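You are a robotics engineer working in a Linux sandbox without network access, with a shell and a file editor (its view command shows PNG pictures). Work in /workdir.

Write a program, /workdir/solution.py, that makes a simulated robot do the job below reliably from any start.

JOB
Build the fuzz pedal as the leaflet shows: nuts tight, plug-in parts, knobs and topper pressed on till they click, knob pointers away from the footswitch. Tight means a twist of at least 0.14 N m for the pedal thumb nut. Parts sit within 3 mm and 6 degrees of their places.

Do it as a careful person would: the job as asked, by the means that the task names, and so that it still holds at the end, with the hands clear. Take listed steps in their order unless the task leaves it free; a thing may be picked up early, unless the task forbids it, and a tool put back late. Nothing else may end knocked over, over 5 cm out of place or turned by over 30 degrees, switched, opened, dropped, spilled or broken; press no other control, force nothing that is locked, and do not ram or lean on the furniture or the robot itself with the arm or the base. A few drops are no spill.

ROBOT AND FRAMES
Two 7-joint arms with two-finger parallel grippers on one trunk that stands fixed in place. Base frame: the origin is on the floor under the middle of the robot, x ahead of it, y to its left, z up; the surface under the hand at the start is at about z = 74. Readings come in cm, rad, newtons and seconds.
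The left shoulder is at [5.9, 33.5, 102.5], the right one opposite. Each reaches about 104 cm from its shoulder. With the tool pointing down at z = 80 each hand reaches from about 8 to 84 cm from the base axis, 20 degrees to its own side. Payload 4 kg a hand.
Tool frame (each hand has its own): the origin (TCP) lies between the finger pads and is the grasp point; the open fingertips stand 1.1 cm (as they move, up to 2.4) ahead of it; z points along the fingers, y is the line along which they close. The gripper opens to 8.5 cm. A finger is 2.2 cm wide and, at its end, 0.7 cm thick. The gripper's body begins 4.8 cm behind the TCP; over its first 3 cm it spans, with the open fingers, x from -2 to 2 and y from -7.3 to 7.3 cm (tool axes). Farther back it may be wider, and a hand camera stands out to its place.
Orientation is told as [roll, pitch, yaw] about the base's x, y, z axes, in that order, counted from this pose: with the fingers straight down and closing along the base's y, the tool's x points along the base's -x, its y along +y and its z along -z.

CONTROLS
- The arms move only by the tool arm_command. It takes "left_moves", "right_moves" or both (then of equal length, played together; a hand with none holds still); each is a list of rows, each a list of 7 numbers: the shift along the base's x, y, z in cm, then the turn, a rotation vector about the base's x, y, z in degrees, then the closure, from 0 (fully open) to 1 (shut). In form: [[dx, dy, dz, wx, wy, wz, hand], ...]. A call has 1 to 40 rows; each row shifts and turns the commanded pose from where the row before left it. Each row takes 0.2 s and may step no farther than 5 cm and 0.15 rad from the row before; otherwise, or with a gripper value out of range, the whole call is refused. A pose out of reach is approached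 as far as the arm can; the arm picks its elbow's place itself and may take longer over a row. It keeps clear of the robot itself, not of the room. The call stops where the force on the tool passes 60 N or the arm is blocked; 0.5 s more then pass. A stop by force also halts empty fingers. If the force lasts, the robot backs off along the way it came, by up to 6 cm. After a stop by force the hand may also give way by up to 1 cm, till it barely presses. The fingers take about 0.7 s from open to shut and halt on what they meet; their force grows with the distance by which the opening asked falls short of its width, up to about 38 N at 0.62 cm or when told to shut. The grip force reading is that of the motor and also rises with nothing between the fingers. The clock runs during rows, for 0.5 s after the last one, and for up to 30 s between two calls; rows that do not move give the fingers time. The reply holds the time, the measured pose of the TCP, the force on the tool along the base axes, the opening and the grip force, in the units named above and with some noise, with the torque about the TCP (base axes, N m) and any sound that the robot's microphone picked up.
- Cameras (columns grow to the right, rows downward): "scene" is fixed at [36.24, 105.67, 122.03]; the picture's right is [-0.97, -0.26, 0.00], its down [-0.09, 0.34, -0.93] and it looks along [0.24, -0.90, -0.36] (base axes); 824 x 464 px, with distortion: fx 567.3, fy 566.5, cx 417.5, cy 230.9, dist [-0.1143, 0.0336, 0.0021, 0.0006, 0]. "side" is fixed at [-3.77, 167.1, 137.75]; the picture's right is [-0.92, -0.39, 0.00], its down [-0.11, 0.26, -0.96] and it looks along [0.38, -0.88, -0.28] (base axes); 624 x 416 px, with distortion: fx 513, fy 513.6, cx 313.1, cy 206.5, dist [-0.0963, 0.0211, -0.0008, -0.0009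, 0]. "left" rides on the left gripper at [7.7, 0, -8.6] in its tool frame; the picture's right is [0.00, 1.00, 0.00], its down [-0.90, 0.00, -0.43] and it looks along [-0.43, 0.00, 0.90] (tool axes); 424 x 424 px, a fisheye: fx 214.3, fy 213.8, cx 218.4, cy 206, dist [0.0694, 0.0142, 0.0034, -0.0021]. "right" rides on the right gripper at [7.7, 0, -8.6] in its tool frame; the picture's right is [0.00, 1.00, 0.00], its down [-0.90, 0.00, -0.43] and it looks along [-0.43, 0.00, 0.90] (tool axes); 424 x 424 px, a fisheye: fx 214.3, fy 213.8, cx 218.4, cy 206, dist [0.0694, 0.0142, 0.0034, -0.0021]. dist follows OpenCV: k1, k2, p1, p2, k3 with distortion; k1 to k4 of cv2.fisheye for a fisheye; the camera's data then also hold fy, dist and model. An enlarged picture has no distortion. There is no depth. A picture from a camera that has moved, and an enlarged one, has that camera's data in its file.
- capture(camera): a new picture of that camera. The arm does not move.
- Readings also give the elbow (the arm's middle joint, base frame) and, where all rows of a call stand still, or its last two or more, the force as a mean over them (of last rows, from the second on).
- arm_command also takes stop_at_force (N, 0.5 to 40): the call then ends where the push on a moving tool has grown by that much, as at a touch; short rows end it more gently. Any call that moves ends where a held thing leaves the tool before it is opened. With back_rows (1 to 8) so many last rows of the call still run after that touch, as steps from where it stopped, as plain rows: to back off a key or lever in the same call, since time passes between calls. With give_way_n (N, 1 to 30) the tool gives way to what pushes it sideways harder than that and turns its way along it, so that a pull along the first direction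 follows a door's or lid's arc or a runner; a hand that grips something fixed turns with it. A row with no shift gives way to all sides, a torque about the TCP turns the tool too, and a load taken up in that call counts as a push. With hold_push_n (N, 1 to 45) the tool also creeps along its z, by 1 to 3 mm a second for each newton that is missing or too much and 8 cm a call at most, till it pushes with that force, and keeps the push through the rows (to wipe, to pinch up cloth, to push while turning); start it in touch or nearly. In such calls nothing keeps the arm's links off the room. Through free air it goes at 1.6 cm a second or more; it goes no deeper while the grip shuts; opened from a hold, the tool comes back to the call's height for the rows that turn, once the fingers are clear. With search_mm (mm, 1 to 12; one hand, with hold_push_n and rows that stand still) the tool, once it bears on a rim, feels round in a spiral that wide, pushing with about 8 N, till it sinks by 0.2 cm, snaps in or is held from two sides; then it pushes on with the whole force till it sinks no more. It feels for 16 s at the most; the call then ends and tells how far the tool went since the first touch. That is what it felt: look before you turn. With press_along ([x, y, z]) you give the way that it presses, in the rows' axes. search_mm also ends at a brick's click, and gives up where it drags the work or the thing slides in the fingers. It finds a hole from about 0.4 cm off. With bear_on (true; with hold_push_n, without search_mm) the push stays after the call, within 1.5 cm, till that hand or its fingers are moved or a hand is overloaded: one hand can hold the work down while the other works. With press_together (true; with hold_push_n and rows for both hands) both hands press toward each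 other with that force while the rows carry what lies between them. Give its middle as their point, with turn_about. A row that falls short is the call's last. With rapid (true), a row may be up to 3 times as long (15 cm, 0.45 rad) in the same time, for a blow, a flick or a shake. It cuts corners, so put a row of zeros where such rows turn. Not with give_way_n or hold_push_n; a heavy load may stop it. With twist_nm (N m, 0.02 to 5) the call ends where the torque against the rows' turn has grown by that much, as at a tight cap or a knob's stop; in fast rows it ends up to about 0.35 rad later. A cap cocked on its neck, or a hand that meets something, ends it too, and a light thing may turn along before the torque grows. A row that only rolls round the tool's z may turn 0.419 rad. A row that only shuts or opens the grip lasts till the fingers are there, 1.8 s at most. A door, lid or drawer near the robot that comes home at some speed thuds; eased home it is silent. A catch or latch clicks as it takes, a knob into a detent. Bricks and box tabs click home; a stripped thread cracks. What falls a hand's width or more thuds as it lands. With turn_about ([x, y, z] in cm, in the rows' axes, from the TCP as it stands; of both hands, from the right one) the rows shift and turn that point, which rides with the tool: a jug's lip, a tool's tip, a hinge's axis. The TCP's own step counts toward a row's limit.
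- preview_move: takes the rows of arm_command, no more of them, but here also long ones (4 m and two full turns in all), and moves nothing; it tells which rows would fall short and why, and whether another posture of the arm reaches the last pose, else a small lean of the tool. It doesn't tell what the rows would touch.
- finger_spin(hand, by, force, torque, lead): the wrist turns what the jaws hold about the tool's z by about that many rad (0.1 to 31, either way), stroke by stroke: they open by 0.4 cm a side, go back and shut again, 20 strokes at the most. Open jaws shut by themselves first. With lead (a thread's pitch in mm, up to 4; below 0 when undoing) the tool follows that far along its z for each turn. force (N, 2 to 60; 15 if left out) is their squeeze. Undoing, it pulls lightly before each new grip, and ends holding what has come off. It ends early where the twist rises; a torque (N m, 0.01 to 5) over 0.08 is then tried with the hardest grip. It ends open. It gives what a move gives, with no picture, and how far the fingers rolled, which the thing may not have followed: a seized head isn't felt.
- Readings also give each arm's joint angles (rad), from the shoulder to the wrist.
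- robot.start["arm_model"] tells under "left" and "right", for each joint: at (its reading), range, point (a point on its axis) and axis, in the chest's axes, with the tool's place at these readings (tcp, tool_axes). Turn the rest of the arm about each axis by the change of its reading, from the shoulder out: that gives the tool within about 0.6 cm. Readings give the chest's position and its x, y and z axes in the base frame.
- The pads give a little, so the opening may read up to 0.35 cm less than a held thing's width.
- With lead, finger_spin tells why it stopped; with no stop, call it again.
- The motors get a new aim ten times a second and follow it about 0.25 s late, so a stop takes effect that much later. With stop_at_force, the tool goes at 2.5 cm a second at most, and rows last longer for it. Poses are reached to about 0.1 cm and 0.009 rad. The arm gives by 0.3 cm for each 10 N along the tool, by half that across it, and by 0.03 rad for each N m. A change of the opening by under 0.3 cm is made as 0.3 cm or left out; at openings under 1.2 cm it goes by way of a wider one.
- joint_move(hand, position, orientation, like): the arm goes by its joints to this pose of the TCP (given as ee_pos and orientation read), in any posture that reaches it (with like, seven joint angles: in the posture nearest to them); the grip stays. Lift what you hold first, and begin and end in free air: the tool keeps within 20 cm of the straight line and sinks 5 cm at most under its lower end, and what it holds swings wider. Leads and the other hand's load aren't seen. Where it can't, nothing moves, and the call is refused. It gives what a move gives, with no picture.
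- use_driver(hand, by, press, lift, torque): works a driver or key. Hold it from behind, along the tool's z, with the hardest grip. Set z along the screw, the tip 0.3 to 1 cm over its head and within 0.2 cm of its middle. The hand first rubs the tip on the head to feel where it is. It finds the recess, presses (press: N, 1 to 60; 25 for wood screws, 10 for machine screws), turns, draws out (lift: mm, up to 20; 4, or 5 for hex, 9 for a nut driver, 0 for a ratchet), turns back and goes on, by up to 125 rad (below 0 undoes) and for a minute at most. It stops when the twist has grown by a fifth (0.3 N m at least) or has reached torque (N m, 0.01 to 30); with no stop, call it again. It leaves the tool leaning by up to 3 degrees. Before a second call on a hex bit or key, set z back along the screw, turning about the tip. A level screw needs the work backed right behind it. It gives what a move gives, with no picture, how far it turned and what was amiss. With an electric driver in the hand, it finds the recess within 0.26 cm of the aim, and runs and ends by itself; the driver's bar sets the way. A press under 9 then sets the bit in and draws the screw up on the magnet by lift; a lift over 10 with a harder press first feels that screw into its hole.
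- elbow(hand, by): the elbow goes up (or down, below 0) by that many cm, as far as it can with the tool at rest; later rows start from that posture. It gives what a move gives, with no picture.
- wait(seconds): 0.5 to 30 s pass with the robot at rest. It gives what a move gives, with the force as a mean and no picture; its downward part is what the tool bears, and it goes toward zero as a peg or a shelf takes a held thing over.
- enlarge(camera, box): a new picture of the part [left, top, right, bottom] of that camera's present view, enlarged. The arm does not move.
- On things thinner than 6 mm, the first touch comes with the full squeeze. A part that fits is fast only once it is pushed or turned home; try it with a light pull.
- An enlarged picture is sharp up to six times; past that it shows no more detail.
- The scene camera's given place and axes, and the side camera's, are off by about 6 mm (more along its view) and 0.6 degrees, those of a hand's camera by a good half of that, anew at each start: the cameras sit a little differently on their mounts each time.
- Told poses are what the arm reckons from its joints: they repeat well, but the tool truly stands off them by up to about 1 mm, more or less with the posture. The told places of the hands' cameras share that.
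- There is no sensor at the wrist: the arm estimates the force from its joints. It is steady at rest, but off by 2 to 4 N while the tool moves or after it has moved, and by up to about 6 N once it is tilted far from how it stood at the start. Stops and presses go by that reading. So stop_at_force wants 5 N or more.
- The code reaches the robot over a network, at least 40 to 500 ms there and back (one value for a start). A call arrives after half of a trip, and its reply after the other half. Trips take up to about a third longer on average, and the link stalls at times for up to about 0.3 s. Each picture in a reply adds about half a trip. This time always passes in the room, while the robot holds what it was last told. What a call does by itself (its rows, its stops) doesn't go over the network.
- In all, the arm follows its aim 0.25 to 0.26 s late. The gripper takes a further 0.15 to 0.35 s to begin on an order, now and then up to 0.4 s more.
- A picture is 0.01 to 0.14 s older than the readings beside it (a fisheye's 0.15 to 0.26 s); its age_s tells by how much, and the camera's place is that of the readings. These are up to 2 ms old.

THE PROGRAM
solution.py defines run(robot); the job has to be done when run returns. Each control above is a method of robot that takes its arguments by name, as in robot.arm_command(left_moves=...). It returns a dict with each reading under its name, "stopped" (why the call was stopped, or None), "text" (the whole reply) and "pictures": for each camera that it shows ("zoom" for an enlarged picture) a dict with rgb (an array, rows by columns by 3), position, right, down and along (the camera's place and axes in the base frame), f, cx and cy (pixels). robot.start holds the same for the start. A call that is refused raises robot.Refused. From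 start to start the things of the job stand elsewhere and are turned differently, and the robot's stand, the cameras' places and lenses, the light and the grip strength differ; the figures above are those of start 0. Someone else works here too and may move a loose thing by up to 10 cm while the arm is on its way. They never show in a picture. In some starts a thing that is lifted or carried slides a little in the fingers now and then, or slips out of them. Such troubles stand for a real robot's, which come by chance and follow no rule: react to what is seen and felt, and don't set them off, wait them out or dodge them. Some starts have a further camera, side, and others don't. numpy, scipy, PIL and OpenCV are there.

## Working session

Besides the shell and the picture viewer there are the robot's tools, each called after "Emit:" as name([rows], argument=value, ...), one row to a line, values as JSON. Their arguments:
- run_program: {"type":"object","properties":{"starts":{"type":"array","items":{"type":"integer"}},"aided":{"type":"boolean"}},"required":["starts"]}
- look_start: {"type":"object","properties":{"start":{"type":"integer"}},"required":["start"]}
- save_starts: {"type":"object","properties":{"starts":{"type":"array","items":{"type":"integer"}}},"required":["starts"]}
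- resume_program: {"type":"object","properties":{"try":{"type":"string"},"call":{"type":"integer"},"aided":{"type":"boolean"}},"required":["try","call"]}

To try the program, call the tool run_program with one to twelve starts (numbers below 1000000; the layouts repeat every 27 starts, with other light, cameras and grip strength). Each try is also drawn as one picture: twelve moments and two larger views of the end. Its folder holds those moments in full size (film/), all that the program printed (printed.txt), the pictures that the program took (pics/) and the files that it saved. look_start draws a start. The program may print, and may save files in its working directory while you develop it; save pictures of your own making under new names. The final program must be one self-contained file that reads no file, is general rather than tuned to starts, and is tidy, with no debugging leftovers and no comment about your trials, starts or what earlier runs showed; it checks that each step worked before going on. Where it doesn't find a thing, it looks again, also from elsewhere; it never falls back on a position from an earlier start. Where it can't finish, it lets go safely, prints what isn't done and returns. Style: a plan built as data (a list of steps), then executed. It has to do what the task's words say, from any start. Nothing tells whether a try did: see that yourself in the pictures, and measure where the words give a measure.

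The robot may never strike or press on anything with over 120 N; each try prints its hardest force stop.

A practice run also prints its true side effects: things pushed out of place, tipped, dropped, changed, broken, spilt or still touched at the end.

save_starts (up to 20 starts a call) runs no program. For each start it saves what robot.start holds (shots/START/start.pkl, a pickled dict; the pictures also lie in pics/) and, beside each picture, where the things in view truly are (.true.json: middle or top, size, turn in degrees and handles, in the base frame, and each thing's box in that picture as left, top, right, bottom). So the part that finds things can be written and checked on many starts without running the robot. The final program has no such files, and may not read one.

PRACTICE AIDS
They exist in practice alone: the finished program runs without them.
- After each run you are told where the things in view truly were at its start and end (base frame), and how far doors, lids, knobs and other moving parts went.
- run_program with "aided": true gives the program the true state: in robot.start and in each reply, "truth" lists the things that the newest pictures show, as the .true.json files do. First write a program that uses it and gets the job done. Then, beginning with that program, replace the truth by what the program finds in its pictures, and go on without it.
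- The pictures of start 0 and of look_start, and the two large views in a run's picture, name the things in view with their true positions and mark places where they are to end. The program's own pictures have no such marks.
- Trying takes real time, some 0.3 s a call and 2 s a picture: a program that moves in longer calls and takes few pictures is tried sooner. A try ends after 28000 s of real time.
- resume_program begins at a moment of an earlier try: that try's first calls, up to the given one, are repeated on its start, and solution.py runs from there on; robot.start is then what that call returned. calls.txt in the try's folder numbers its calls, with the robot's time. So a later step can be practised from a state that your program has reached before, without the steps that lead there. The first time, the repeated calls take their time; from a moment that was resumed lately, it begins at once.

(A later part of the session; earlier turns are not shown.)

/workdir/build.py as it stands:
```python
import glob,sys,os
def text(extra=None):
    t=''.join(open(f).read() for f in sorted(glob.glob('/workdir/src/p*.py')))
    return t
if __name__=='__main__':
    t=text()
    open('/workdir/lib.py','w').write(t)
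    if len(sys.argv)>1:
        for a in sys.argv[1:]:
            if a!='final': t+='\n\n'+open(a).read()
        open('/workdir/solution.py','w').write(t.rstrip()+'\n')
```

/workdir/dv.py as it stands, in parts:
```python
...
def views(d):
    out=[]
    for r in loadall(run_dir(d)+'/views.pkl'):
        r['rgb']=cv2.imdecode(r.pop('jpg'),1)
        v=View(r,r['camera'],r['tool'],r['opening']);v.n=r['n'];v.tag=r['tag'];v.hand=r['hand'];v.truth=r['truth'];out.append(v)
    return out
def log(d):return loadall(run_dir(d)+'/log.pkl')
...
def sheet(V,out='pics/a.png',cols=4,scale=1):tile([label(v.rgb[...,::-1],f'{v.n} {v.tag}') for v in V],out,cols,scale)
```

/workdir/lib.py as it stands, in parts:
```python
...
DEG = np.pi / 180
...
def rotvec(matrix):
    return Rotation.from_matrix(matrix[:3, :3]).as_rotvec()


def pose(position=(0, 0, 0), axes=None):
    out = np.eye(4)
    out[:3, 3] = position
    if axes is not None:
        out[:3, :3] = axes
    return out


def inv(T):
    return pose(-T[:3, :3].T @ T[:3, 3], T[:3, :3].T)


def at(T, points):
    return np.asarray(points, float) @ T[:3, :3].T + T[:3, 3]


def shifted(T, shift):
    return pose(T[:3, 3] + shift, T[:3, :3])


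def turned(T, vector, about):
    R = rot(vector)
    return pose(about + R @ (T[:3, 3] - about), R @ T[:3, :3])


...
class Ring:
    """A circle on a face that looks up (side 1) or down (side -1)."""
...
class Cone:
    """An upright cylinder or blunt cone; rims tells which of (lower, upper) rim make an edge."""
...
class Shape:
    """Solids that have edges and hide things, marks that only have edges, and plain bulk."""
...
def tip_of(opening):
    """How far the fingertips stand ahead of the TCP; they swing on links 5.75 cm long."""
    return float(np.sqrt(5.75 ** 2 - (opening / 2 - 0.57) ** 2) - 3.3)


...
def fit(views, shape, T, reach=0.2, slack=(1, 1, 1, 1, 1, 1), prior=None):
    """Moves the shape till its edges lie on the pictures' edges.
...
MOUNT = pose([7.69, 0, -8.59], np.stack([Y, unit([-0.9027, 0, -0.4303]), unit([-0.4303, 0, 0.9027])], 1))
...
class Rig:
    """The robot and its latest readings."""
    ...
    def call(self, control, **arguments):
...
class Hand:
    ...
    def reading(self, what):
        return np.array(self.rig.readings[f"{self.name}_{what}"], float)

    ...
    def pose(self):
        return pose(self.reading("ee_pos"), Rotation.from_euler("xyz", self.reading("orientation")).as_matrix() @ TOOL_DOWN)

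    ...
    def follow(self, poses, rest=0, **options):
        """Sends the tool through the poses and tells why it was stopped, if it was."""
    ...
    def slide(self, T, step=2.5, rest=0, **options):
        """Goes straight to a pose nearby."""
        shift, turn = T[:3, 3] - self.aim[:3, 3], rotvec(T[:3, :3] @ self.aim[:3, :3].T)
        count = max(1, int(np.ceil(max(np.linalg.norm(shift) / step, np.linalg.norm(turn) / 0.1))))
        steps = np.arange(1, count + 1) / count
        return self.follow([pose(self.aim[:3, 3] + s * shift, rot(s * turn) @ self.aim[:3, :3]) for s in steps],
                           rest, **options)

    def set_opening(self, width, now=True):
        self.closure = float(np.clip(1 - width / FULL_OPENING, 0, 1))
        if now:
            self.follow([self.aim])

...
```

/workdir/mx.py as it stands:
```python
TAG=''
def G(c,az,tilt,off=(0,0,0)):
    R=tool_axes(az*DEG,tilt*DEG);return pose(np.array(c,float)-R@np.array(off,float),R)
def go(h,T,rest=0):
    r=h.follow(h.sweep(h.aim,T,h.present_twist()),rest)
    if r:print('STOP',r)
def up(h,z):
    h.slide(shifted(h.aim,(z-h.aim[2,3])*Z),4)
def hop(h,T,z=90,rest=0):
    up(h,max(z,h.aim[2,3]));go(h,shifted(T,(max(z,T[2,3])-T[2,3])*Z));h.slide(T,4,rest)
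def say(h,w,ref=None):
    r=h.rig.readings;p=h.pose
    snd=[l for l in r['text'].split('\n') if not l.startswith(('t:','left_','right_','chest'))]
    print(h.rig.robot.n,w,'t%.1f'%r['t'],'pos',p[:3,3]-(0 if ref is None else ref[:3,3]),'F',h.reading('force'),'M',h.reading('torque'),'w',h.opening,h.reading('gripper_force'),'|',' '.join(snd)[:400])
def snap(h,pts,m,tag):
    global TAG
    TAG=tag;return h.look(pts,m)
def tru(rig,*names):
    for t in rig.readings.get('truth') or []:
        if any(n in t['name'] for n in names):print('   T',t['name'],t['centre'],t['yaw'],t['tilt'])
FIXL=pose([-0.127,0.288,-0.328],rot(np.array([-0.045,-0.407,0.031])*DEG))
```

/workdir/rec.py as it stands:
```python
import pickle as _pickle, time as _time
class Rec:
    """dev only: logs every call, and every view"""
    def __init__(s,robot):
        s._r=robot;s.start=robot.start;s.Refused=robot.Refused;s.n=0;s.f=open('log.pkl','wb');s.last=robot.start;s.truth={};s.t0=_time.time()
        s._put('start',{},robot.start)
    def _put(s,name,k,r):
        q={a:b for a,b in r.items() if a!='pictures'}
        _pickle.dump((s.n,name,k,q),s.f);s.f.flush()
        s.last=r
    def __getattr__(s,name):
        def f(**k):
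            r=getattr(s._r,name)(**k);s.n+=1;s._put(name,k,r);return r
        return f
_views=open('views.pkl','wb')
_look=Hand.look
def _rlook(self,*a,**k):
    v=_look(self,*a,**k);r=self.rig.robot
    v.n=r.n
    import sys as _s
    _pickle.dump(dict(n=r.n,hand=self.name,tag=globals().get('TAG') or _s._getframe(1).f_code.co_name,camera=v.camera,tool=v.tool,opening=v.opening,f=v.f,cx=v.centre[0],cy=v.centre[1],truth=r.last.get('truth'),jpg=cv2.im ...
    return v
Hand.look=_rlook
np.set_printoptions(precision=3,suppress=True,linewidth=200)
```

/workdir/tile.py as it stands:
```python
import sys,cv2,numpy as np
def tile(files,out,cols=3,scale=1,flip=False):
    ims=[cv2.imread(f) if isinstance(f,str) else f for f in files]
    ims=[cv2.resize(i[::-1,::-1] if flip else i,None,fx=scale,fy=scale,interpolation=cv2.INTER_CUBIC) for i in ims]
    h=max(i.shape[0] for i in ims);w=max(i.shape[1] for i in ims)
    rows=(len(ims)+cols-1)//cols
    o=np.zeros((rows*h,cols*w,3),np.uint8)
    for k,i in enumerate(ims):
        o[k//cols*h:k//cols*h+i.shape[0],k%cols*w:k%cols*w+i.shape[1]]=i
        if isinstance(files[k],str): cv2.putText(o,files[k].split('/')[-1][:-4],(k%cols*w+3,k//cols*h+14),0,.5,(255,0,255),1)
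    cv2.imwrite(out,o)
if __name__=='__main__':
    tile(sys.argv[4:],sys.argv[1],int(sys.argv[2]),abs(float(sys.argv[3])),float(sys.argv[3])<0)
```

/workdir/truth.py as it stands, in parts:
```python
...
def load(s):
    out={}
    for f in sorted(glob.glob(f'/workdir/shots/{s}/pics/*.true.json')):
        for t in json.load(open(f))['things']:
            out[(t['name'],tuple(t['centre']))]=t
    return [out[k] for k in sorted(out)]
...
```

View /workdir/pics/a.png

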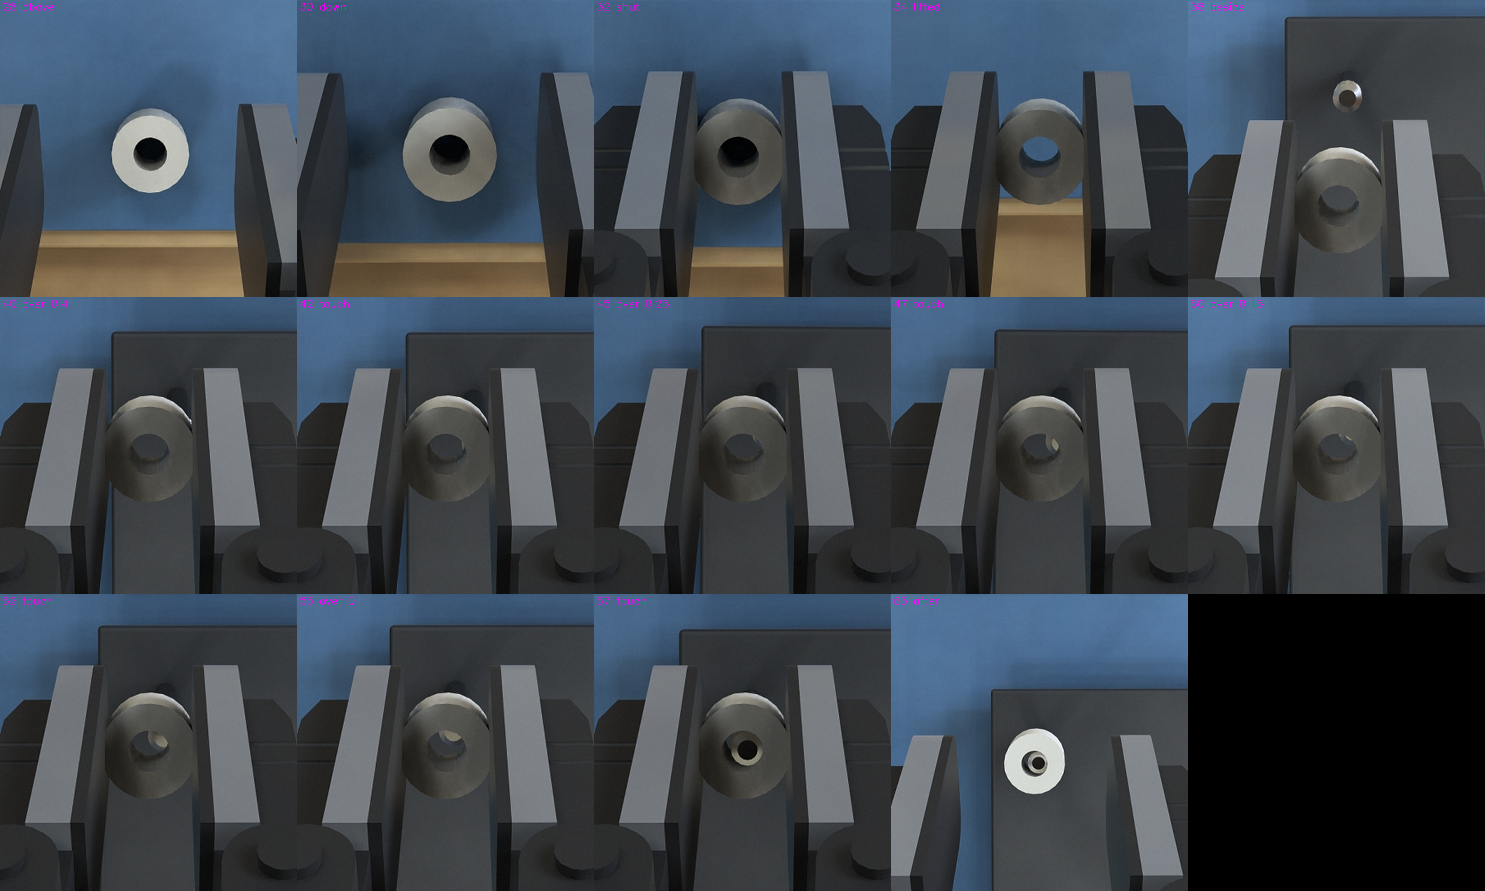

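```bash
cd /workdir
python3 - <<'E'
import re
s=open('/workdir/rec.py').read()
s=s.replace("s._r=robot;s.start=robot.start;","s._r=robot;s.start=robot.start\n        if 'arm_model' not in s.start or 'left' not in s.start.get('pictures',{}):\n            base=_pickle.load(open(globals().get('BASE','/workdir/shots/0/start.pkl'),'rb'));s.start={**base,**robot.start,'pictures':base['pictures']}\n        ")
open('/workdir/rec.py','w').write(s)
s=open('/workdir/mx.py').read()
s=s.replace("if not l.startswith(('t:','left_','right_','chest'))]","if not l.startswith(('t:','left_','right_','chest','left joints','right joints'))]").replace("[:400]","[:330].replace('the force on the tool changed by as much as was asked; the commanded pose now lies on the row\\'s line, as far along as the tool got','FORCE')")
open('/workdir/mx.py','w').write(s)
E
sed -n 30,40p runs/009_start0/calls.txt
cat > m2.py <<'E'
def run(robot):
    print(list(robot.start.keys()))
    rig=Rig(Rec(robot));L,R=rig.hands;L.mount=FIXL@MOUNT;L.closure=1.
    off=(-.3,0,2.2)
    P=G([79.5,2.5,81.4+.6],0,25,off)
    for d,mm in(([0,.25],4),([.2,-.1],3),([0,0],2)):
        L.slide(shifted(P,[*d,.3]),rest=3);say(L,f'over {d}',P)
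        L.follow([L.aim]*2,hold_push_n=8,search_mm=mm,press_along=[0,0,-1]);say(L,'search',P);print(rig.readings['stopped'])
        snap(L,at(L.pose,off),1.5,'search');tru(rig,'base','spacer')
        L.slide(shifted(L.aim,(P[2,3]+.5-L.aim[2,3])*Z),.5,stop_at_force=15);say(L,'up',P)
    L.follow([L.aim]*2,hold_push_n=8,search_mm=3,press_along=[0,0,-1]);say(L,'search',P)
    L.set_opening(2.6);up(L,88);snap(L,[79.5,2.5,78],4,'after');tru(rig,'spacer','base')
    go(L,G([65.5,2.5+3,80],-90,-15,(0,0,4)),3);snap(L,[65.5,-7.5,79],3,'post')
    L.set_opening(1.5,False)
    for tilt in(-30,-45,-50):
        low=tip_of(1.5)*np.cos(tilt*DEG)+1.1*abs(np.sin(tilt*DEG))
        T=G([58,13,75.1+low],90,tilt)
        hop(L,shifted(T,1.5*Z),86,2);say(L,f'above {tilt}',T)
        L.slide(shifted(T,-.8*Z),.15,stop_at_force=7);say(L,'touch',T);print(rotvec(L.pose@inv(T))/DEG)
E
python3 build.py rec.py mx.py m2.py
```

```text
30 49.0 s enlarge
31 50.4 s arm_command
32 50.5 s enlarge
33 52.1 s arm_command
34 52.1 s enlarge
35 53.5 s arm_command
36 55.7 s arm_command
37 57.2 s arm_command
38 57.3 s enlarge
39 58.7 s arm_command
40 58.8 s enlarge
```

Emit:
resume_program(try="009_start0", call=37, aided=true)

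```text
start 0: the program ran to its end; ended at 127 s after 30 calls; force stops 0; side effects: fz board is still touched; picture: runs/010_start0/film.png
truly, at the start (base frame, cm): pedal base middle [72.5, -2.5, 78.3], turned -90.0 degrees; board spacer middle [66.3, 46.9, 74.6], turned -177.0 degrees; board spacer middle [53.7, 34.3, 75.7], turned -49.0 degrees; board spacer middle [55.1, 27.9, 75.7], turned 88.0 degrees; board spacer middle [51.0, 14.1, 74.6], turned -90.0 degrees; fuzz circuit board middle [74.0, 14.5, 78.3], turned -90.0 degrees; block battery middle [59.7, -29.0, 75.9], turned -149.0 degrees; pedal wall frame middle [73.5, -20.0, 77.1], turned -90.0 degrees; pedal face plate middle [74.0, 30.5, 77.3], turned -90.0 degrees; germanium transistor middle [52.9, 7.0, 75.6], turned 87.0 degrees; germanium transistor middle [52.1, -11.1, 74.5], turned 64.0 degrees; clipping module middle [55.2, -6.5, 75.7], turned 18.0 degrees; pedal thumb nut middle [61.2, 8.9, 75.7], turned 140.0 degrees; pedal thumb nut middle [60.0, -15.0, 75.7], turned -41.0 degrees; pedal thumb nut middle [57.8, -0.7, 75.7], turned 170.0 degrees; pedal thumb nut middle [53.4, -1.9, 75.7], turned 151.0 degrees
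truly, at the end (base frame, cm): pedal base middle [72.5, -2.4, 78.3], turned -89.0 degrees; board spacer middle [66.3, 46.9, 74.6], turned -177.0 degrees; board spacer middle [53.7, 34.3, 75.7], turned -49.0 degrees; board spacer middle [79.4, 2.8, 76.8], turned 88.0 degrees; board spacer middle [51.0, 14.1, 74.6], turned -90.0 degrees; fuzz circuit board middle [74.0, 14.5, 78.3], turned -90.0 degrees; block battery middle [59.7, -29.0, 75.9], turned -149.0 degrees; pedal wall frame middle [73.5, -20.0, 77.1], turned -90.0 degrees; pedal face plate middle [74.0, 30.5, 77.3], turned -90.0 degrees; germanium transistor middle [52.9, 7.0, 75.6], turned 87.0 degrees; germanium transistor middle [52.1, -11.1, 74.5], turned 64.0 degrees; clipping module middle [55.2, -6.5, 75.7], turned 18.0 degrees; pedal thumb nut middle [61.2, 8.9, 75.7], turned 140.0 degrees; pedal thumb nut middle [60.0, -15.0, 75.7], turned -41.0 degrees; pedal thumb nut middle [57.8, -0.7, 75.7], turned 170.0 degrees; pedal thumb nut middle [53.4, -1.9, 75.7], turned 151.0 degrees
and): it sank and bears again, or is held from two sides; the commanded pose is now the measured one
   T pedal base [72.5, -2.4, 78.3] -89.0 0
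   T board spacer [66.3, 46.9, 74.6] -177.0 0
   T board spacer [53.7, 34.3, 75.7] -49.0 0
   T board spacer [79.5, 2.7, 80.9] 88.0 0
   T board spacer [51.0, 14.1, 74.6] -90.0 90
8 up t79.5 pos [-0.002  0.22   0.489] F [0.9 2.3 2.8] M [-0.27  0.08 -0.08] w 1.4 38.1 | 
9 over [0, 0] t80.9 pos [-0.092 -0.06   0.309] F [0.7 1.5 2.8] M [-0.28  0.23 -0.03] w 1.4 37.6 | 
10 search t87.3 pos [-0.082  0.22  -1.151] F [-1.   1.1  4.3] M [-0.35  0.1  -0.2 ] w 1.4 37.5 | the left tool went since the first touch: [-0.13, 0.35, -1.1] stopped in row 2 (left hand): it sank and bears again, or is held from two sides; the commanded pose is now the measured one
stopped in row 2 (left hand): it sank and bears again, or is held from two sides; the commanded pose is now the measured one
   T pedal base [72.5, -2.4, 78.3] -89.0 0
   T board spacer [66.3, 46.9, 74.6] -177.0 0
   T board spacer [53.7, 34.3, 75.7] -49.0 0
   T board spacer [79.5, 2.8, 80.9] 88.0 1
   T board spacer [51.0, 14.1, 74.6] -90.0 90
12 up t88.8 pos [-0.032  0.21   0.539] F [-0.1  1.   2.8] M [-0.17  0.16 -0.2 ] w 1.4 37.8 | 
13 search t94.6 pos [-0.122  0.21  -5.281] F [-0.3  1.7  4.5] M [-0.33  0.06 -0.26] w 1.4 37.9 | the left tool went since the first touch: [-0.13, 0.04, -5.16] stopped in row 2 (left hand): it sank and bears again, or is held from two sides; the commanded pose is now the measured one
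   T pedal base [72.5, -2.4, 78.3] -89.0 0
   T board spacer [66.3, 46.9, 74.6] -177.0 0
   T board spacer [53.7, 34.3, 75.7] -49.0 0
   T board spacer [79.4, 2.8, 76.8] 88.0 0
   T board spacer [51.0, 14.1, 74.6] -90.0 90
21 above -30 t108.9 pos [0.01  0.03  1.461] F [-1.6 -0.4  3.7] M [0.23 0.04 0.02] w 1.48 0.1 | 
22 touch t112.6 pos [ 0.06   0.04  -0.009] F [-1.  -0.5  3.4] M [ 0.11 -0.12  0.09] w 1.48 0.0 | stopped in row 16 (left hand): FORCE
[-0.023  0.    -0.012]
25 above -45 t116.2 pos [-0.04  -0.05   1.462] F [-0.3 -0.2  4. ] M [0.44 0.12 0.  ] w 1.48 0.1 | 
26 touch t119.8 pos [0.    0.01  0.012] F [0.2 0.4 5. ] M [ 0.37  0.24 -0.02] w 1.48 0.0 | stopped in row 15 (left hand): FORCE
[0.08  0.    0.218]
29 above -50 t123.2 pos [-0.01  -0.02   1.484] F [-0.4 -0.9  4.9] M [0.72 0.24 0.16] w 1.48 0.1 | 
30 touch t126.6 pos [ 0.01  -0.06   0.004] F [-0.5  0.4  5.9] M [0.5  0.2  0.06] w 1.48 0.0 | stopped in row 14 (left hand): FORCE
[-0.077  0.    -0.069]
```

```bash
cd /workdir; head -16 runs/010_start0/printed.txt | cut -c1-420; python3 -c "
from dv import *
sheet(views(10),cols=5,scale=.8)"
```

```text
['stopped', 'text', 't', 'left_ee_pos', 'left_orientation', 'left_force', 'left_mean force', 'left_torque', 'left_opening', 'left_gripper_force', 'left_joint angles', 'left_elbow', 'right_ee_pos', 'right_orientation', 'right_force', 'right_mean force', 'right_torque', 'right_opening', 'right_gripper_force', 'right_joint angles', 'right_elbow', "left joints allow a turn about the tool's z of", 'chest position', 'chest
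1 over [0, 0.25] t58.6 pos [-0.042  0.2    0.309] F [0.5 0.8 2.4] M [-0.17  0.19 -0.14] w 1.4 38.5 | 
2 search t67.3 pos [-0.142 -0.1   -5.231] F [-0.4  0.3  2.9] M [-0.19 -0.04  0.01] w 1.4 38.2 | the left tool went since the first touch: [-0.19, -0.27, -5.21] stopped in row 2 (left hand): it sank and bears again, or is held from two sides; the commanded pose is now the measured one
stopped in row 2 (left hand): it sank and bears again, or is held from two sides; the commanded pose is now the measured one
   T pedal base [72.4, -2.5, 78.3] -90.0 0
   T board spacer [66.3, 46.9, 74.6] -177.0 0
   T board spacer [53.7, 34.3, 75.7] -49.0 0
   T board spacer [79.4, 2.5, 76.8] 89.0 2
   T board spacer [51.0, 14.1, 74.6] -90.0 90
4 up t70.3 pos [-0.132 -0.07   0.499] F [0.7 1.1 3.2] M [-0.32  0.11 -0.13] w 1.4 37.9 | 
5 over [0.2, -0.1] t71.7 pos [ 0.238 -0.06   0.309] F [0.5 1.2 3.7] M [-0.27  0.04 -0.18] w 1.4 37.8 | 
6 search t78.1 pos [-0.082  0.16  -1.131] F [0.5 0.6 2.8] M [-0.12  0.18  0.07] w 1.4 38.1 | the left tool went since the first touch: [-0.37, 0.27, -1.12] stopped in row 2 (left hand): it sank and bears again, or is held from two sides; the commanded pose is now the measured one
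stopped in row 2 (left hand): it sank and bears again, or is held from two sides; the commanded pose is now the measured one
   T pedal base [72.5, -2.4, 78.3] -89.0 0
   T board spacer [66.3, 46.9, 74.6] -177.0 0
   T board spacer [53.7, 34.3, 75.7] -49.0 0
```

View /workdir/pics/a.png

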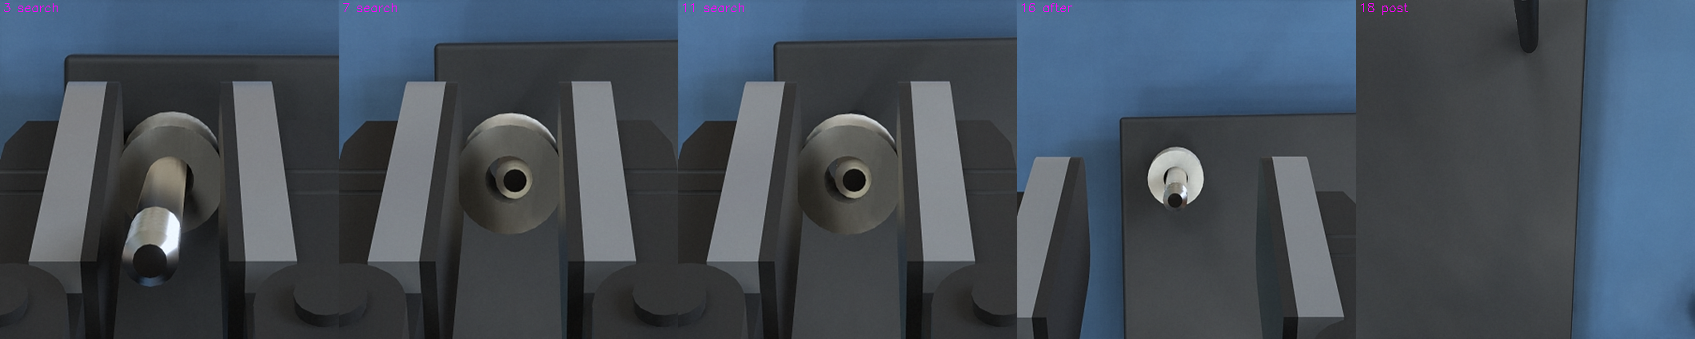

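```bash
cd /workdir
cat > m3.py <<'E'
def run(robot):
    rig=Rig(Rec(robot));L,R=rig.hands;L.mount=FIXL@MOUNT
    P=G([72,2.5,90],0,30,(0,0,2.2))
    def e(w):
        p=L.pose;print(w,'t%.1f'%rig.readings['t'],'cmd',L.aim[:3,3]-P[:3,3],'err',p[:3,3]-L.aim[:3,3],rotvec(p@inv(L.aim))/DEG,'F',L.reading('force'))
    hop(L,P,95);e('arrive')
    for k in range(3):rig.call('wait',seconds=1.5);e('wait')
    for ax in(X,Y):
        for s in(1,1,1,1,-1,-1,-1,-1):
            L.slide(shifted(L.aim,.03*s*ax),rest=1);e('step')
    for k in range(5):
        L.slide(shifted(L.aim,-.3*Z),.1);e('down')
    for k in range(3):
        L.slide(shifted(L.aim,-1*Z),.3,stop_at_force=8);e('downF')
    for k in range(3):
        b=L.aim
        L.follow([shifted(b,.25*(1-i/10)*np.array([np.cos(i*2.),np.sin(i*2.),np.cos(i*np.pi)])) for i in range(11)],1);e('dither')
        L.slide(shifted(L.aim,[.5,.5,.5]),rest=1);e('move')
    for s in(1,1,1,-1,-1,-1):
        L.slide(turned(L.aim,.15*DEG*s*Z,L.aim[:3,3]),rest=1);e('yaw')
    print(rig.readings['text'])
E
python3 build.py rec.py mx.py m3.py
```

```text
(no output)
```

Emit:
run_program(starts=[0], aided=true)

```text
start 0: the program ran to its end; ended at 57 s after 42 calls; force stops 0; side effects: none; picture: runs/011_start0/film.png
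truly, at the start (base frame, cm): pedal base middle [72.5, -2.5, 78.3], turned -90.0 degrees; board spacer middle [66.3, 46.9, 74.6], turned -177.0 degrees; board spacer middle [53.7, 34.3, 75.7], turned -49.0 degrees; board spacer middle [55.1, 27.9, 75.7], turned 88.0 degrees; board spacer middle [51.0, 14.1, 74.6], turned -90.0 degrees; fuzz circuit board middle [74.0, 14.5, 78.3], turned -90.0 degrees; block battery middle [59.7, -29.0, 75.9], turned -149.0 degrees; pedal wall frame middle [73.5, -20.0, 77.1], turned -90.0 degrees; pedal face plate middle [74.0, 30.5, 77.3], turned -90.0 degrees; germanium transistor middle [52.9, 7.0, 75.6], turned 87.0 degrees; germanium transistor middle [52.1, -11.1, 74.5], turned 64.0 degrees; clipping module middle [55.2, -6.5, 75.7], turned 18.0 degrees; pedal thumb nut middle [61.2, 8.9, 75.7], turned 140.0 degrees; pedal thumb nut middle [60.0, -15.0, 75.7], turned -41.0 degrees; pedal thumb nut middle [57.8, -0.7, 75.7], turned 170.0 degrees; pedal thumb nut middle [53.4, -1.9, 75.7], turned 151.0 degrees
truly, at the end (base frame, cm): pedal base middle [72.5, -2.5, 78.3], turned -90.0 degrees; board spacer middle [66.3, 46.9, 74.6], turned -177.0 degrees; board spacer middle [53.7, 34.3, 75.7], turned -49.0 degrees; board spacer middle [55.1, 27.9, 75.7], turned 88.0 degrees; board spacer middle [51.0, 14.1, 74.6], turned -90.0 degrees; fuzz circuit board middle [74.0, 14.5, 78.3], turned -90.0 degrees; block battery middle [59.7, -29.0, 75.9], turned -149.0 degrees; pedal wall frame middle [73.5, -20.0, 77.1], turned -90.0 degrees; pedal face plate middle [74.0, 30.5, 77.3], turned -90.0 degrees; germanium transistor middle [52.9, 7.0, 75.6], turned 87.0 degrees; germanium transistor middle [52.1, -11.1, 74.5], turned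 64.0 degrees; clipping module middle [55.2, -6.5, 75.7], turned 18.0 degrees; pedal thumb nut middle [61.2, 8.9, 75.7], turned 140.0 degrees; pedal thumb nut middle [60.0, -15.0, 75.7], turned -41.0 degrees; pedal thumb nut middle [57.8, -0.7, 75.7], turned 170.0 degrees; pedal thumb nut middle [53.4, -1.9, 75.7], turned 151.0 degrees
-0.023 -0.034] F [0.5 0.5 4.1]
down t32.7 cmd [ 0.   0.  -0.9] err [-0.03   0.02  -0.085] [ 0.099  0.092 -0.034] F [0.3 0.9 3.7]
down t33.9 cmd [ 0.   0.  -1.2] err [-0.05   0.03  -0.095] [ 0.099  0.092 -0.034] F [0.4 0.8 3.8]
down t35.0 cmd [ 0.   0.  -1.5] err [-0.04   0.02   0.005] [ 0.099  0.092 -0.034] F [0.5 1.1 3.3]
downF t36.4 cmd [-0.04   0.07  -2.615] err [0. 0. 0.] [0. 0. 0.] F [0.3 0.5 3.3]
downF t37.7 cmd [-0.03   0.04  -3.525] err [0. 0. 0.] [0. 0. 0.] F [-0.5  0.4  3.5]
downF t39.1 cmd [-0.05   0.03  -4.605] err [0. 0. 0.] [0. 0. 0.] F [0.3 0.  4.1]
dither t42.0 cmd [-0.05   0.03  -4.605] err [0.02 0.01 0.05] [-0.    -0.115 -0.057] F [1.1 0.7 2.5]
move t43.0 cmd [ 0.45   0.53  -4.105] err [0.03 0.04 0.06] [-0.    -0.115 -0.057] F [1.1 0.8 2.9]
dither t45.9 cmd [ 0.45   0.53  -4.105] err [ 0.   -0.01 -0.01] [-0.    -0.115 -0.057] F [0.5 0.4 2.6]
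move t46.9 cmd [ 0.95   1.03  -3.605] err [0.   0.03 0.06] [-0.    -0.115 -0.057] F [0.1 0.8 2.6]
dither t49.9 cmd [ 0.95   1.03  -3.605] err [ 0.03 -0.02  0.02] [-0.    -0.115 -0.057] F [-0.1  0.9  3.4]
move t50.8 cmd [ 1.45   1.53  -3.105] err [0.02 0.02 0.04] [0. 0. 0.] F [0.  0.8 3.2]
yaw t51.8 cmd [ 1.45   1.53  -3.105] err [0.02 0.   0.03] [-0.    -0.057 -0.15 ] F [0.1 0.7 3.2]
yaw t52.7 cmd [ 1.45   1.53  -3.105] err [ 0.02 -0.01  0.04] [ 0.001 -0.115  0.169] F [0.  0.9 3.1]
yaw t53.7 cmd [ 1.45   1.53  -3.105] err [ 0.01 -0.01  0.03] [ 0.001 -0.115  0.019] F [0.  1.  3.1]
yaw t54.6 cmd [ 1.45   1.53  -3.105] err [ 0.02 -0.01  0.04] [ 0.001 -0.115  0.169] F [-0.1  1.   3.2]
yaw t55.6 cmd [ 1.45   1.53  -3.105] err [0.01 0.   0.03] [-0.    -0.115 -0.15 ] F [0.  0.9 3.1]
yaw t56.5 cmd [ 1.45   1.53  -3.105] err [0.02 0.   0.04] [-0.    -0.115  0.   ] F [0.  0.9 3.1]
t: 56.5
left_ee_pos: [72.37, 4.03, 88.84]
left_orientation: [-0.002, 0.524, 3.14]
left_force: [0.0, 0.9, 3.1]
left_torque: [-0.32, 0.19, -0.17]
left_opening: 8.53
left_gripper_force: 0.0
left_joint angles: [0.651, 0.836, 0.267, 1.251, 0.091, 0.611, -0.578]
left_elbow: [31.31, 14.52, 130.6]
right_ee_pos: [51.07, -18.73, 102.0]
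right_orientation: [0.0, -0.002, 0.0]
right_force: [0.7, -0.2, -0.3]
right_torque: [0.09, 0.1, 0.03]
right_opening: 8.53
right_gripper_force: 0.2
right_joint angles: [-0.222, 0.56, -0.894, 1.398, 0.435, 1.386, 2.466]
right_elbow: [27.19, -38.6, 138.4]
left joints allow a turn about the tool's z of: [4.189, -3.142]
chest position: [0.0, -0.0, 102.48]
chest axes: [[1.0, 0.0, 0.0], [0.0, 1.0, 0.0], [0.0, 0.0, 1.0]]
```

```bash
cd /workdir; head -32 runs/011_start0/printed.txt
```

```text
arrive t7.7 cmd [0. 0. 0.] err [-0.11   0.11  -0.085] [ 0.099  0.092 -0.034] F [-0.3  1.2  3.5]
wait t9.8 cmd [0. 0. 0.] err [-0.08   0.12  -0.045] [ 0.099 -0.023 -0.034] F [-0.3  1.1  3.9]
wait t11.8 cmd [0. 0. 0.] err [-0.08   0.12  -0.045] [ 0.099 -0.023 -0.034] F [-0.3  1.1  3.9]
wait t13.9 cmd [0. 0. 0.] err [-0.08   0.12  -0.055] [ 0.099 -0.023 -0.034] F [-0.3  1.1  3.9]
step t14.8 cmd [0.03 0.   0.  ] err [-0.11   0.12  -0.055] [ 0.099 -0.023 -0.034] F [-0.2  1.2  3.9]
step t15.8 cmd [0.06 0.   0.  ] err [-0.02   0.04  -0.085] [ 0.099 -0.023 -0.034] F [0.1 1.4 3.6]
step t16.7 cmd [0.09 0.   0.  ] err [-0.05   0.04  -0.065] [ 0.099 -0.023 -0.034] F [0.1 1.4 3.6]
step t17.7 cmd [0.12 0.   0.  ] err [-0.08   0.04  -0.075] [ 0.099 -0.023 -0.034] F [0.1 1.4 3.7]
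step t18.6 cmd [0.09 0.   0.  ] err [-0.05   0.04  -0.065] [ 0.099 -0.023 -0.034] F [0.1 1.4 3.6]
step t19.6 cmd [0.06 0.   0.  ] err [-0.02   0.04  -0.075] [ 0.099 -0.023 -0.034] F [0.  1.4 3.6]
step t20.5 cmd [0.03 0.   0.  ] err [ 0.01   0.04  -0.075] [ 0.099 -0.023 -0.034] F [0.1 1.3 3.6]
step t21.5 cmd [0. 0. 0.] err [-0.06   0.    -0.045] [ 0.099 -0.023 -0.034] F [0.2 1.  3.8]
step t22.4 cmd [0.   0.03 0.  ] err [-0.07   0.09  -0.055] [ 0.099 -0.023 -0.034] F [0.3 0.9 3.6]
step t23.4 cmd [0.   0.06 0.  ] err [-0.07   0.05  -0.065] [ 0.099 -0.023 -0.034] F [0.2 0.8 3.7]
step t24.4 cmd [0.   0.09 0.  ] err [-0.07   0.02  -0.065] [ 0.099 -0.023 -0.034] F [0.3 0.9 3.6]
step t25.3 cmd [0.   0.12 0.  ] err [-0.01   0.12  -0.055] [ 0.099 -0.023 -0.034] F [0.5 0.7 3.2]
step t26.3 cmd [0.   0.09 0.  ] err [ 0.01   0.01  -0.045] [ 0.099 -0.023 -0.034] F [0.6 0.8 3.2]
step t27.2 cmd [0.   0.06 0.  ] err [ 0.01   0.06  -0.055] [ 0.099 -0.023 -0.034] F [0.6 0.8 3.2]
step t28.3 cmd [0.   0.03 0.  ] err [-0.09   0.07  -0.045] [ 0.099 -0.023 -0.034] F [0.6 0.6 3.5]
step t29.2 cmd [0. 0. 0.] err [-0.08   0.1   -0.045] [ 0.099 -0.023 -0.034] F [0.6 0.7 3.5]
down t30.4 cmd [ 0.   0.  -0.3] err [-0.06   0.05  -0.095] [ 0.099 -0.023 -0.034] F [0.2 0.5 3.9]
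down t31.6 cmd [ 0.   0.  -0.6] err [-0.07   0.05  -0.015] [ 0.099 -0.023 -0.034] F [0.5 0.5 4.1]
down t32.7 cmd [ 0.   0.  -0.9] err [-0.03   0.02  -0.085] [ 0.099  0.092 -0.034] F [0.3 0.9 3.7]
down t33.9 cmd [ 0.   0.  -1.2] err [-0.05   0.03  -0.095] [ 0.099  0.092 -0.034] F [0.4 0.8 3.8]
down t35.0 cmd [ 0.   0.  -1.5] err [-0.04   0.02   0.005] [ 0.099  0.092 -0.034] F [0.5 1.1 3.3]
downF t36.4 cmd [-0.04   0.07  -2.615] err [0. 0. 0.] [0. 0. 0.] F [0.3 0.5 3.3]
downF t37.7 cmd [-0.03   0.04  -3.525] err [0. 0. 0.] [0. 0. 0.] F [-0.5  0.4  3.5]
downF t39.1 cmd [-0.05   0.03  -4.605] err [0. 0. 0.] [0. 0. 0.] F [0.3 0.  4.1]
dither t42.0 cmd [-0.05   0.03  -4.605] err [0.02 0.01 0.05] [-0.    -0.115 -0.057] F [1.1 0.7 2.5]
move t43.0 cmd [ 0.45   0.53  -4.105] err [0.03 0.04 0.06] [-0.    -0.115 -0.057] F [1.1 0.8 2.9]
dither t45.9 cmd [ 0.45   0.53  -4.105] err [ 0.   -0.01 -0.01] [-0.    -0.115 -0.057] F [0.5 0.4 2.6]
move t46.9 cmd [ 0.95   1.03  -3.605] err [0.   0.03 0.06] [-0.    -0.115 -0.057] F [0.1 0.8 2.6]
```

```bash
cd /workdir; cat > m3.py <<'E'
def run(robot):
    rig=Rig(Rec(robot));L,R=rig.hands;L.mount=FIXL@MOUNT
    P=G([74,14.5,85],0,30,(0,0,2.2))
    def e(w):
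        snap(L,[74,14.5,76],4,w)
    hop(L,P,95,3);e('arrive')
    for ax in(Y,X):
        for s in(1,1,1,1,1,1,-1,-1,-1,-1,-1,-1):
            L.slide(shifted(L.aim,.03*s*ax),rest=1);e('step')
E
python3 build.py rec.py mx.py m3.py; cat > t8.py <<'E'
from dv import *
import sys
V=views(sys.argv[1]);Lg={n:(name,k,q) for n,name,k,q in log(sys.argv[1])}
def shift(a,b):
    a=cv2.cvtColor(a.rgb,cv2.COLOR_RGB2GRAY).astype(np.float32);b=cv2.cvtColor(b.rgb,cv2.COLOR_RGB2GRAY).astype(np.float32)
    return a,b
S=Shape([Cone(.6,0,.6,(.6,y)) for y in(-4.2,4.2)]+[Cone(.85,0,1.3,(3.6,y)) for y in(-3.4,0,3.4)],[Ring(.3,.6,(.6,y)) for y in(-4.2,4.2)])
T=fit(V[:1],S,pose([74,14.5,76.17]),.3,(1,1,1,.01,.01,.01)).pose
cmd=np.zeros(3);v0=V[0]
for v in V:
    if v is not v0:cmd+=np.sum(np.array(Lg[v.n-1][1]['left_moves'])[:,:3],0)
    rd=v.tool[:3,3]-v0.tool[:3,3];cam=v.eye-v0.eye
    r=fit([v],S,T,.2,(1,1,1e-3,1e-4,1e-4,1e-4))
    print('cmd',cmd[:2],'read',rd[:2],'seen',(rd-(r.pose[:3,3]-T[:3,3]))[:2],rotvec(v.tool@inv(v0.tool))/DEG,round(r.score,2),np.array(Lg[v.n-1][2]['left_joint angles']))
E
```

```text
(no output)
```

Emit:
run_program(starts=[0], aided=true)

```text
start 0: the program ran to its end; ended at 34 s after 52 calls; force stops 0; side effects: none; picture: runs/012_start0/film.png
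truly, at the start (base frame, cm): pedal base middle [72.5, -2.5, 78.3], turned -90.0 degrees; board spacer middle [66.3, 46.9, 74.6], turned -177.0 degrees; board spacer middle [53.7, 34.3, 75.7], turned -49.0 degrees; board spacer middle [55.1, 27.9, 75.7], turned 88.0 degrees; board spacer middle [51.0, 14.1, 74.6], turned -90.0 degrees; fuzz circuit board middle [74.0, 14.5, 78.3], turned -90.0 degrees; block battery middle [59.7, -29.0, 75.9], turned -149.0 degrees; pedal wall frame middle [73.5, -20.0, 77.1], turned -90.0 degrees; pedal face plate middle [74.0, 30.5, 77.3], turned -90.0 degrees; germanium transistor middle [52.9, 7.0, 75.6], turned 87.0 degrees; germanium transistor middle [52.1, -11.1, 74.5], turned 64.0 degrees; clipping module middle [55.2, -6.5, 75.7], turned 18.0 degrees; pedal thumb nut middle [61.2, 8.9, 75.7], turned 140.0 degrees; pedal thumb nut middle [60.0, -15.0, 75.7], turned -41.0 degrees; pedal thumb nut middle [57.8, -0.7, 75.7], turned 170.0 degrees; pedal thumb nut middle [53.4, -1.9, 75.7], turned 151.0 degrees
truly, at the end (base frame, cm): pedal base middle [72.5, -2.5, 78.3], turned -90.0 degrees; board spacer middle [66.3, 46.9, 74.6], turned -177.0 degrees; board spacer middle [53.7, 34.3, 75.7], turned -49.0 degrees; board spacer middle [55.1, 27.9, 75.7], turned 88.0 degrees; board spacer middle [51.0, 14.1, 74.6], turned -90.0 degrees; fuzz circuit board middle [74.0, 14.5, 78.3], turned -90.0 degrees; block battery middle [59.7, -29.0, 75.9], turned -149.0 degrees; pedal wall frame middle [73.5, -20.0, 77.1], turned -90.0 degrees; pedal face plate middle [74.0, 30.5, 77.3], turned -90.0 degrees; germanium transistor middle [52.9, 7.0, 75.6], turned 87.0 degrees; germanium transistor middle [52.1, -11.1, 74.5], turned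 64.0 degrees; clipping module middle [55.2, -6.5, 75.7], turned 18.0 degrees; pedal thumb nut middle [61.2, 8.9, 75.7], turned 140.0 degrees; pedal thumb nut middle [60.0, -15.0, 75.7], turned -41.0 degrees; pedal thumb nut middle [57.8, -0.7, 75.7], turned 170.0 degrees; pedal thumb nut middle [53.4, -1.9, 75.7], turned 151.0 degrees
```

```bash
cd /workdir; python3 t8.py 12
```

```text
cmd [0. 0.] read [0. 0.] seen [0. 0.] [0. 0. 0.] 0.79 [ 0.485  0.782  0.25   1.445 -0.002  0.435 -0.349]
cmd [0.   0.03] read [0. 0.] seen [ 0.008 -0.001] [0. 0. 0.] 0.78 [ 0.485  0.782  0.25   1.445 -0.002  0.435 -0.349]
cmd [0.   0.06] read [-0.03  0.1 ] seen [-0.017  0.106] [0. 0. 0.] 0.77 [ 0.483  0.78   0.25   1.447 -0.002  0.435 -0.347]
cmd [0.   0.09] read [-0.03  0.1 ] seen [-0.016  0.1  ] [0. 0. 0.] 0.78 [ 0.483  0.78   0.25   1.447 -0.002  0.435 -0.347]
cmd [0.   0.12] read [-0.03  0.09] seen [-0.015  0.102] [0. 0. 0.] 0.78 [ 0.483  0.78   0.25   1.447 -0.002  0.435 -0.347]
cmd [0.   0.15] read [-0.03  0.09] seen [-0.016  0.1  ] [0. 0. 0.] 0.78 [ 0.483  0.78   0.25   1.447 -0.002  0.435 -0.347]
cmd [0.   0.18] read [-0.05  0.17] seen [-0.042  0.2  ] [0. 0. 0.] 0.78 [ 0.482  0.778  0.248  1.449 -0.002  0.433 -0.346]
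cmd [0.   0.15] read [-0.05  0.17] seen [-0.044  0.194] [0. 0. 0.] 0.78 [ 0.482  0.778  0.248  1.449 -0.002  0.433 -0.346]
cmd [0.   0.12] read [-0.01  0.08] seen [-0.015  0.092] [0. 0. 0.] 0.79 [ 0.483  0.78   0.25   1.447 -0.002  0.435 -0.347]
cmd [0.   0.09] read [-0.01  0.08] seen [-0.015  0.096] [0. 0. 0.] 0.78 [ 0.483  0.78   0.25   1.447 -0.002  0.435 -0.347]
cmd [0.   0.06] read [-0.01  0.08] seen [-0.016  0.1  ] [0. 0. 0.] 0.78 [ 0.483  0.78   0.25   1.447 -0.002  0.435 -0.347]
cmd [0.   0.03] read [-0.01  0.08] seen [-0.015  0.095] [0. 0. 0.] 0.79 [ 0.483  0.78   0.25   1.447 -0.002  0.435 -0.347]
cmd [0. 0.] read [ 0.01 -0.02] seen [ 0.007 -0.003] [0. 0. 0.] 0.78 [ 0.485  0.782  0.25   1.445 -0.002  0.435 -0.349]
cmd [0.03 0.  ] read [ 0.01 -0.02] seen [0.007 0.   ] [0. 0. 0.] 0.78 [ 0.485  0.782  0.25   1.445 -0.002  0.435 -0.349]
cmd [0.06 0.  ] read [ 0.01 -0.02] seen [0.007 0.   ] [0. 0. 0.] 0.78 [ 0.485  0.782  0.25   1.445 -0.002  0.435 -0.349]
cmd [0.09 0.  ] read [0.09 0.  ] seen [0.106 0.039] [0. 0. 0.] 0.79 [ 0.483  0.784  0.25   1.442 -0.002  0.436 -0.347]
cmd [0.12 0.  ] read [ 0.09 -0.01] seen [0.107 0.032] [0. 0. 0.] 0.8 [ 0.483  0.782  0.25   1.442 -0.002  0.436 -0.349]
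cmd [0.15 0.  ] read [ 0.09 -0.01] seen [0.105 0.03 ] [0. 0. 0.] 0.8 [ 0.483  0.782  0.25   1.442 -0.002  0.436 -0.349]
cmd [0.18 0.  ] read [ 0.09 -0.01] seen [0.106 0.034] [0. 0. 0.] 0.8 [ 0.483  0.782  0.25   1.442 -0.002  0.436 -0.349]
cmd [0.15 0.  ] read [ 0.09 -0.01] seen [0.105 0.031] [0. 0. 0.] 0.8 [ 0.483  0.782  0.25   1.442 -0.002  0.436 -0.349]
cmd [0.12 0.  ] read [ 0.09 -0.01] seen [0.106 0.034] [0. 0. 0.] 0.79 [ 0.483  0.782  0.25   1.442 -0.002  0.436 -0.349]
cmd [0.09 0.  ] read [0.09 0.  ] seen [0.106 0.034] [0. 0. 0.] 0.79 [ 0.483  0.782  0.25   1.442 -0.002  0.436 -0.349]
cmd [0.06 0.  ] read [ 0.01 -0.02] seen [ 0.006 -0.004] [0. 0. 0.] 0.79 [ 0.485  0.78   0.25   1.445 -0.002  0.435 -0.349]
cmd [0.03 0.  ] read [ 0.01 -0.02] seen [0.004 0.003] [0. 0. 0.] 0.79 [ 0.485  0.782  0.25   1.445 -0.002  0.435 -0.349]
cmd [0. 0.] read [ 0.01 -0.02] seen [ 0.006 -0.001] [0. 0. 0.] 0.79 [ 0.485  0.782  0.25   1.445 -0.002  0.435 -0.349]
```

```bash
cd /workdir
cat > m4.py <<'E'
def holes(h,z,tag):
    for x in(65.5,79.5):
        for y in(-7.5,2.5):snap(h,[x,y,z],1,tag)
def run(robot):
    rig=Rig(Rec(robot));L,R=rig.hands;L.mount=FIXL@MOUNT
    off=(0,0,1.95)
    T=G([68.2,14.5,77.1],0,20,off)
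    L.set_opening(3.2,False)
    hop(L,shifted(T,3*Z),88,1)
    L.slide(T,1,rest=2,stop_at_force=8);say(L,'down',T)
    L.set_opening(0);say(L,'shut',T);tru(rig,'circuit')
    L.slide(shifted(T,3*Z),1,rest=3);say(L,'lifted',T);snap(L,[74,14.5,79],9,'lifted');tru(rig,'circuit')
    P=G([66.7,-2.5,81.4+.16+.93],0,20,off)
    hop(L,shifted(P,[0,0,.4]),86,3);say(L,'over',P);holes(L,81.4,'over');tru(rig,'circuit','base')
    L.slide(shifted(P,[0,0,-.6]),.1,stop_at_force=6);say(L,'touch',P);holes(L,81.4,'in');tru(rig,'circuit','base')
    L.slide(shifted(L.aim,[0,0,-1.5]),.1,stop_at_force=6);say(L,'touch',P);holes(L,80.4,'step');tru(rig,'circuit','base')
E
python3 build.py rec.py mx.py m4.py
```

```text
(no output)
```

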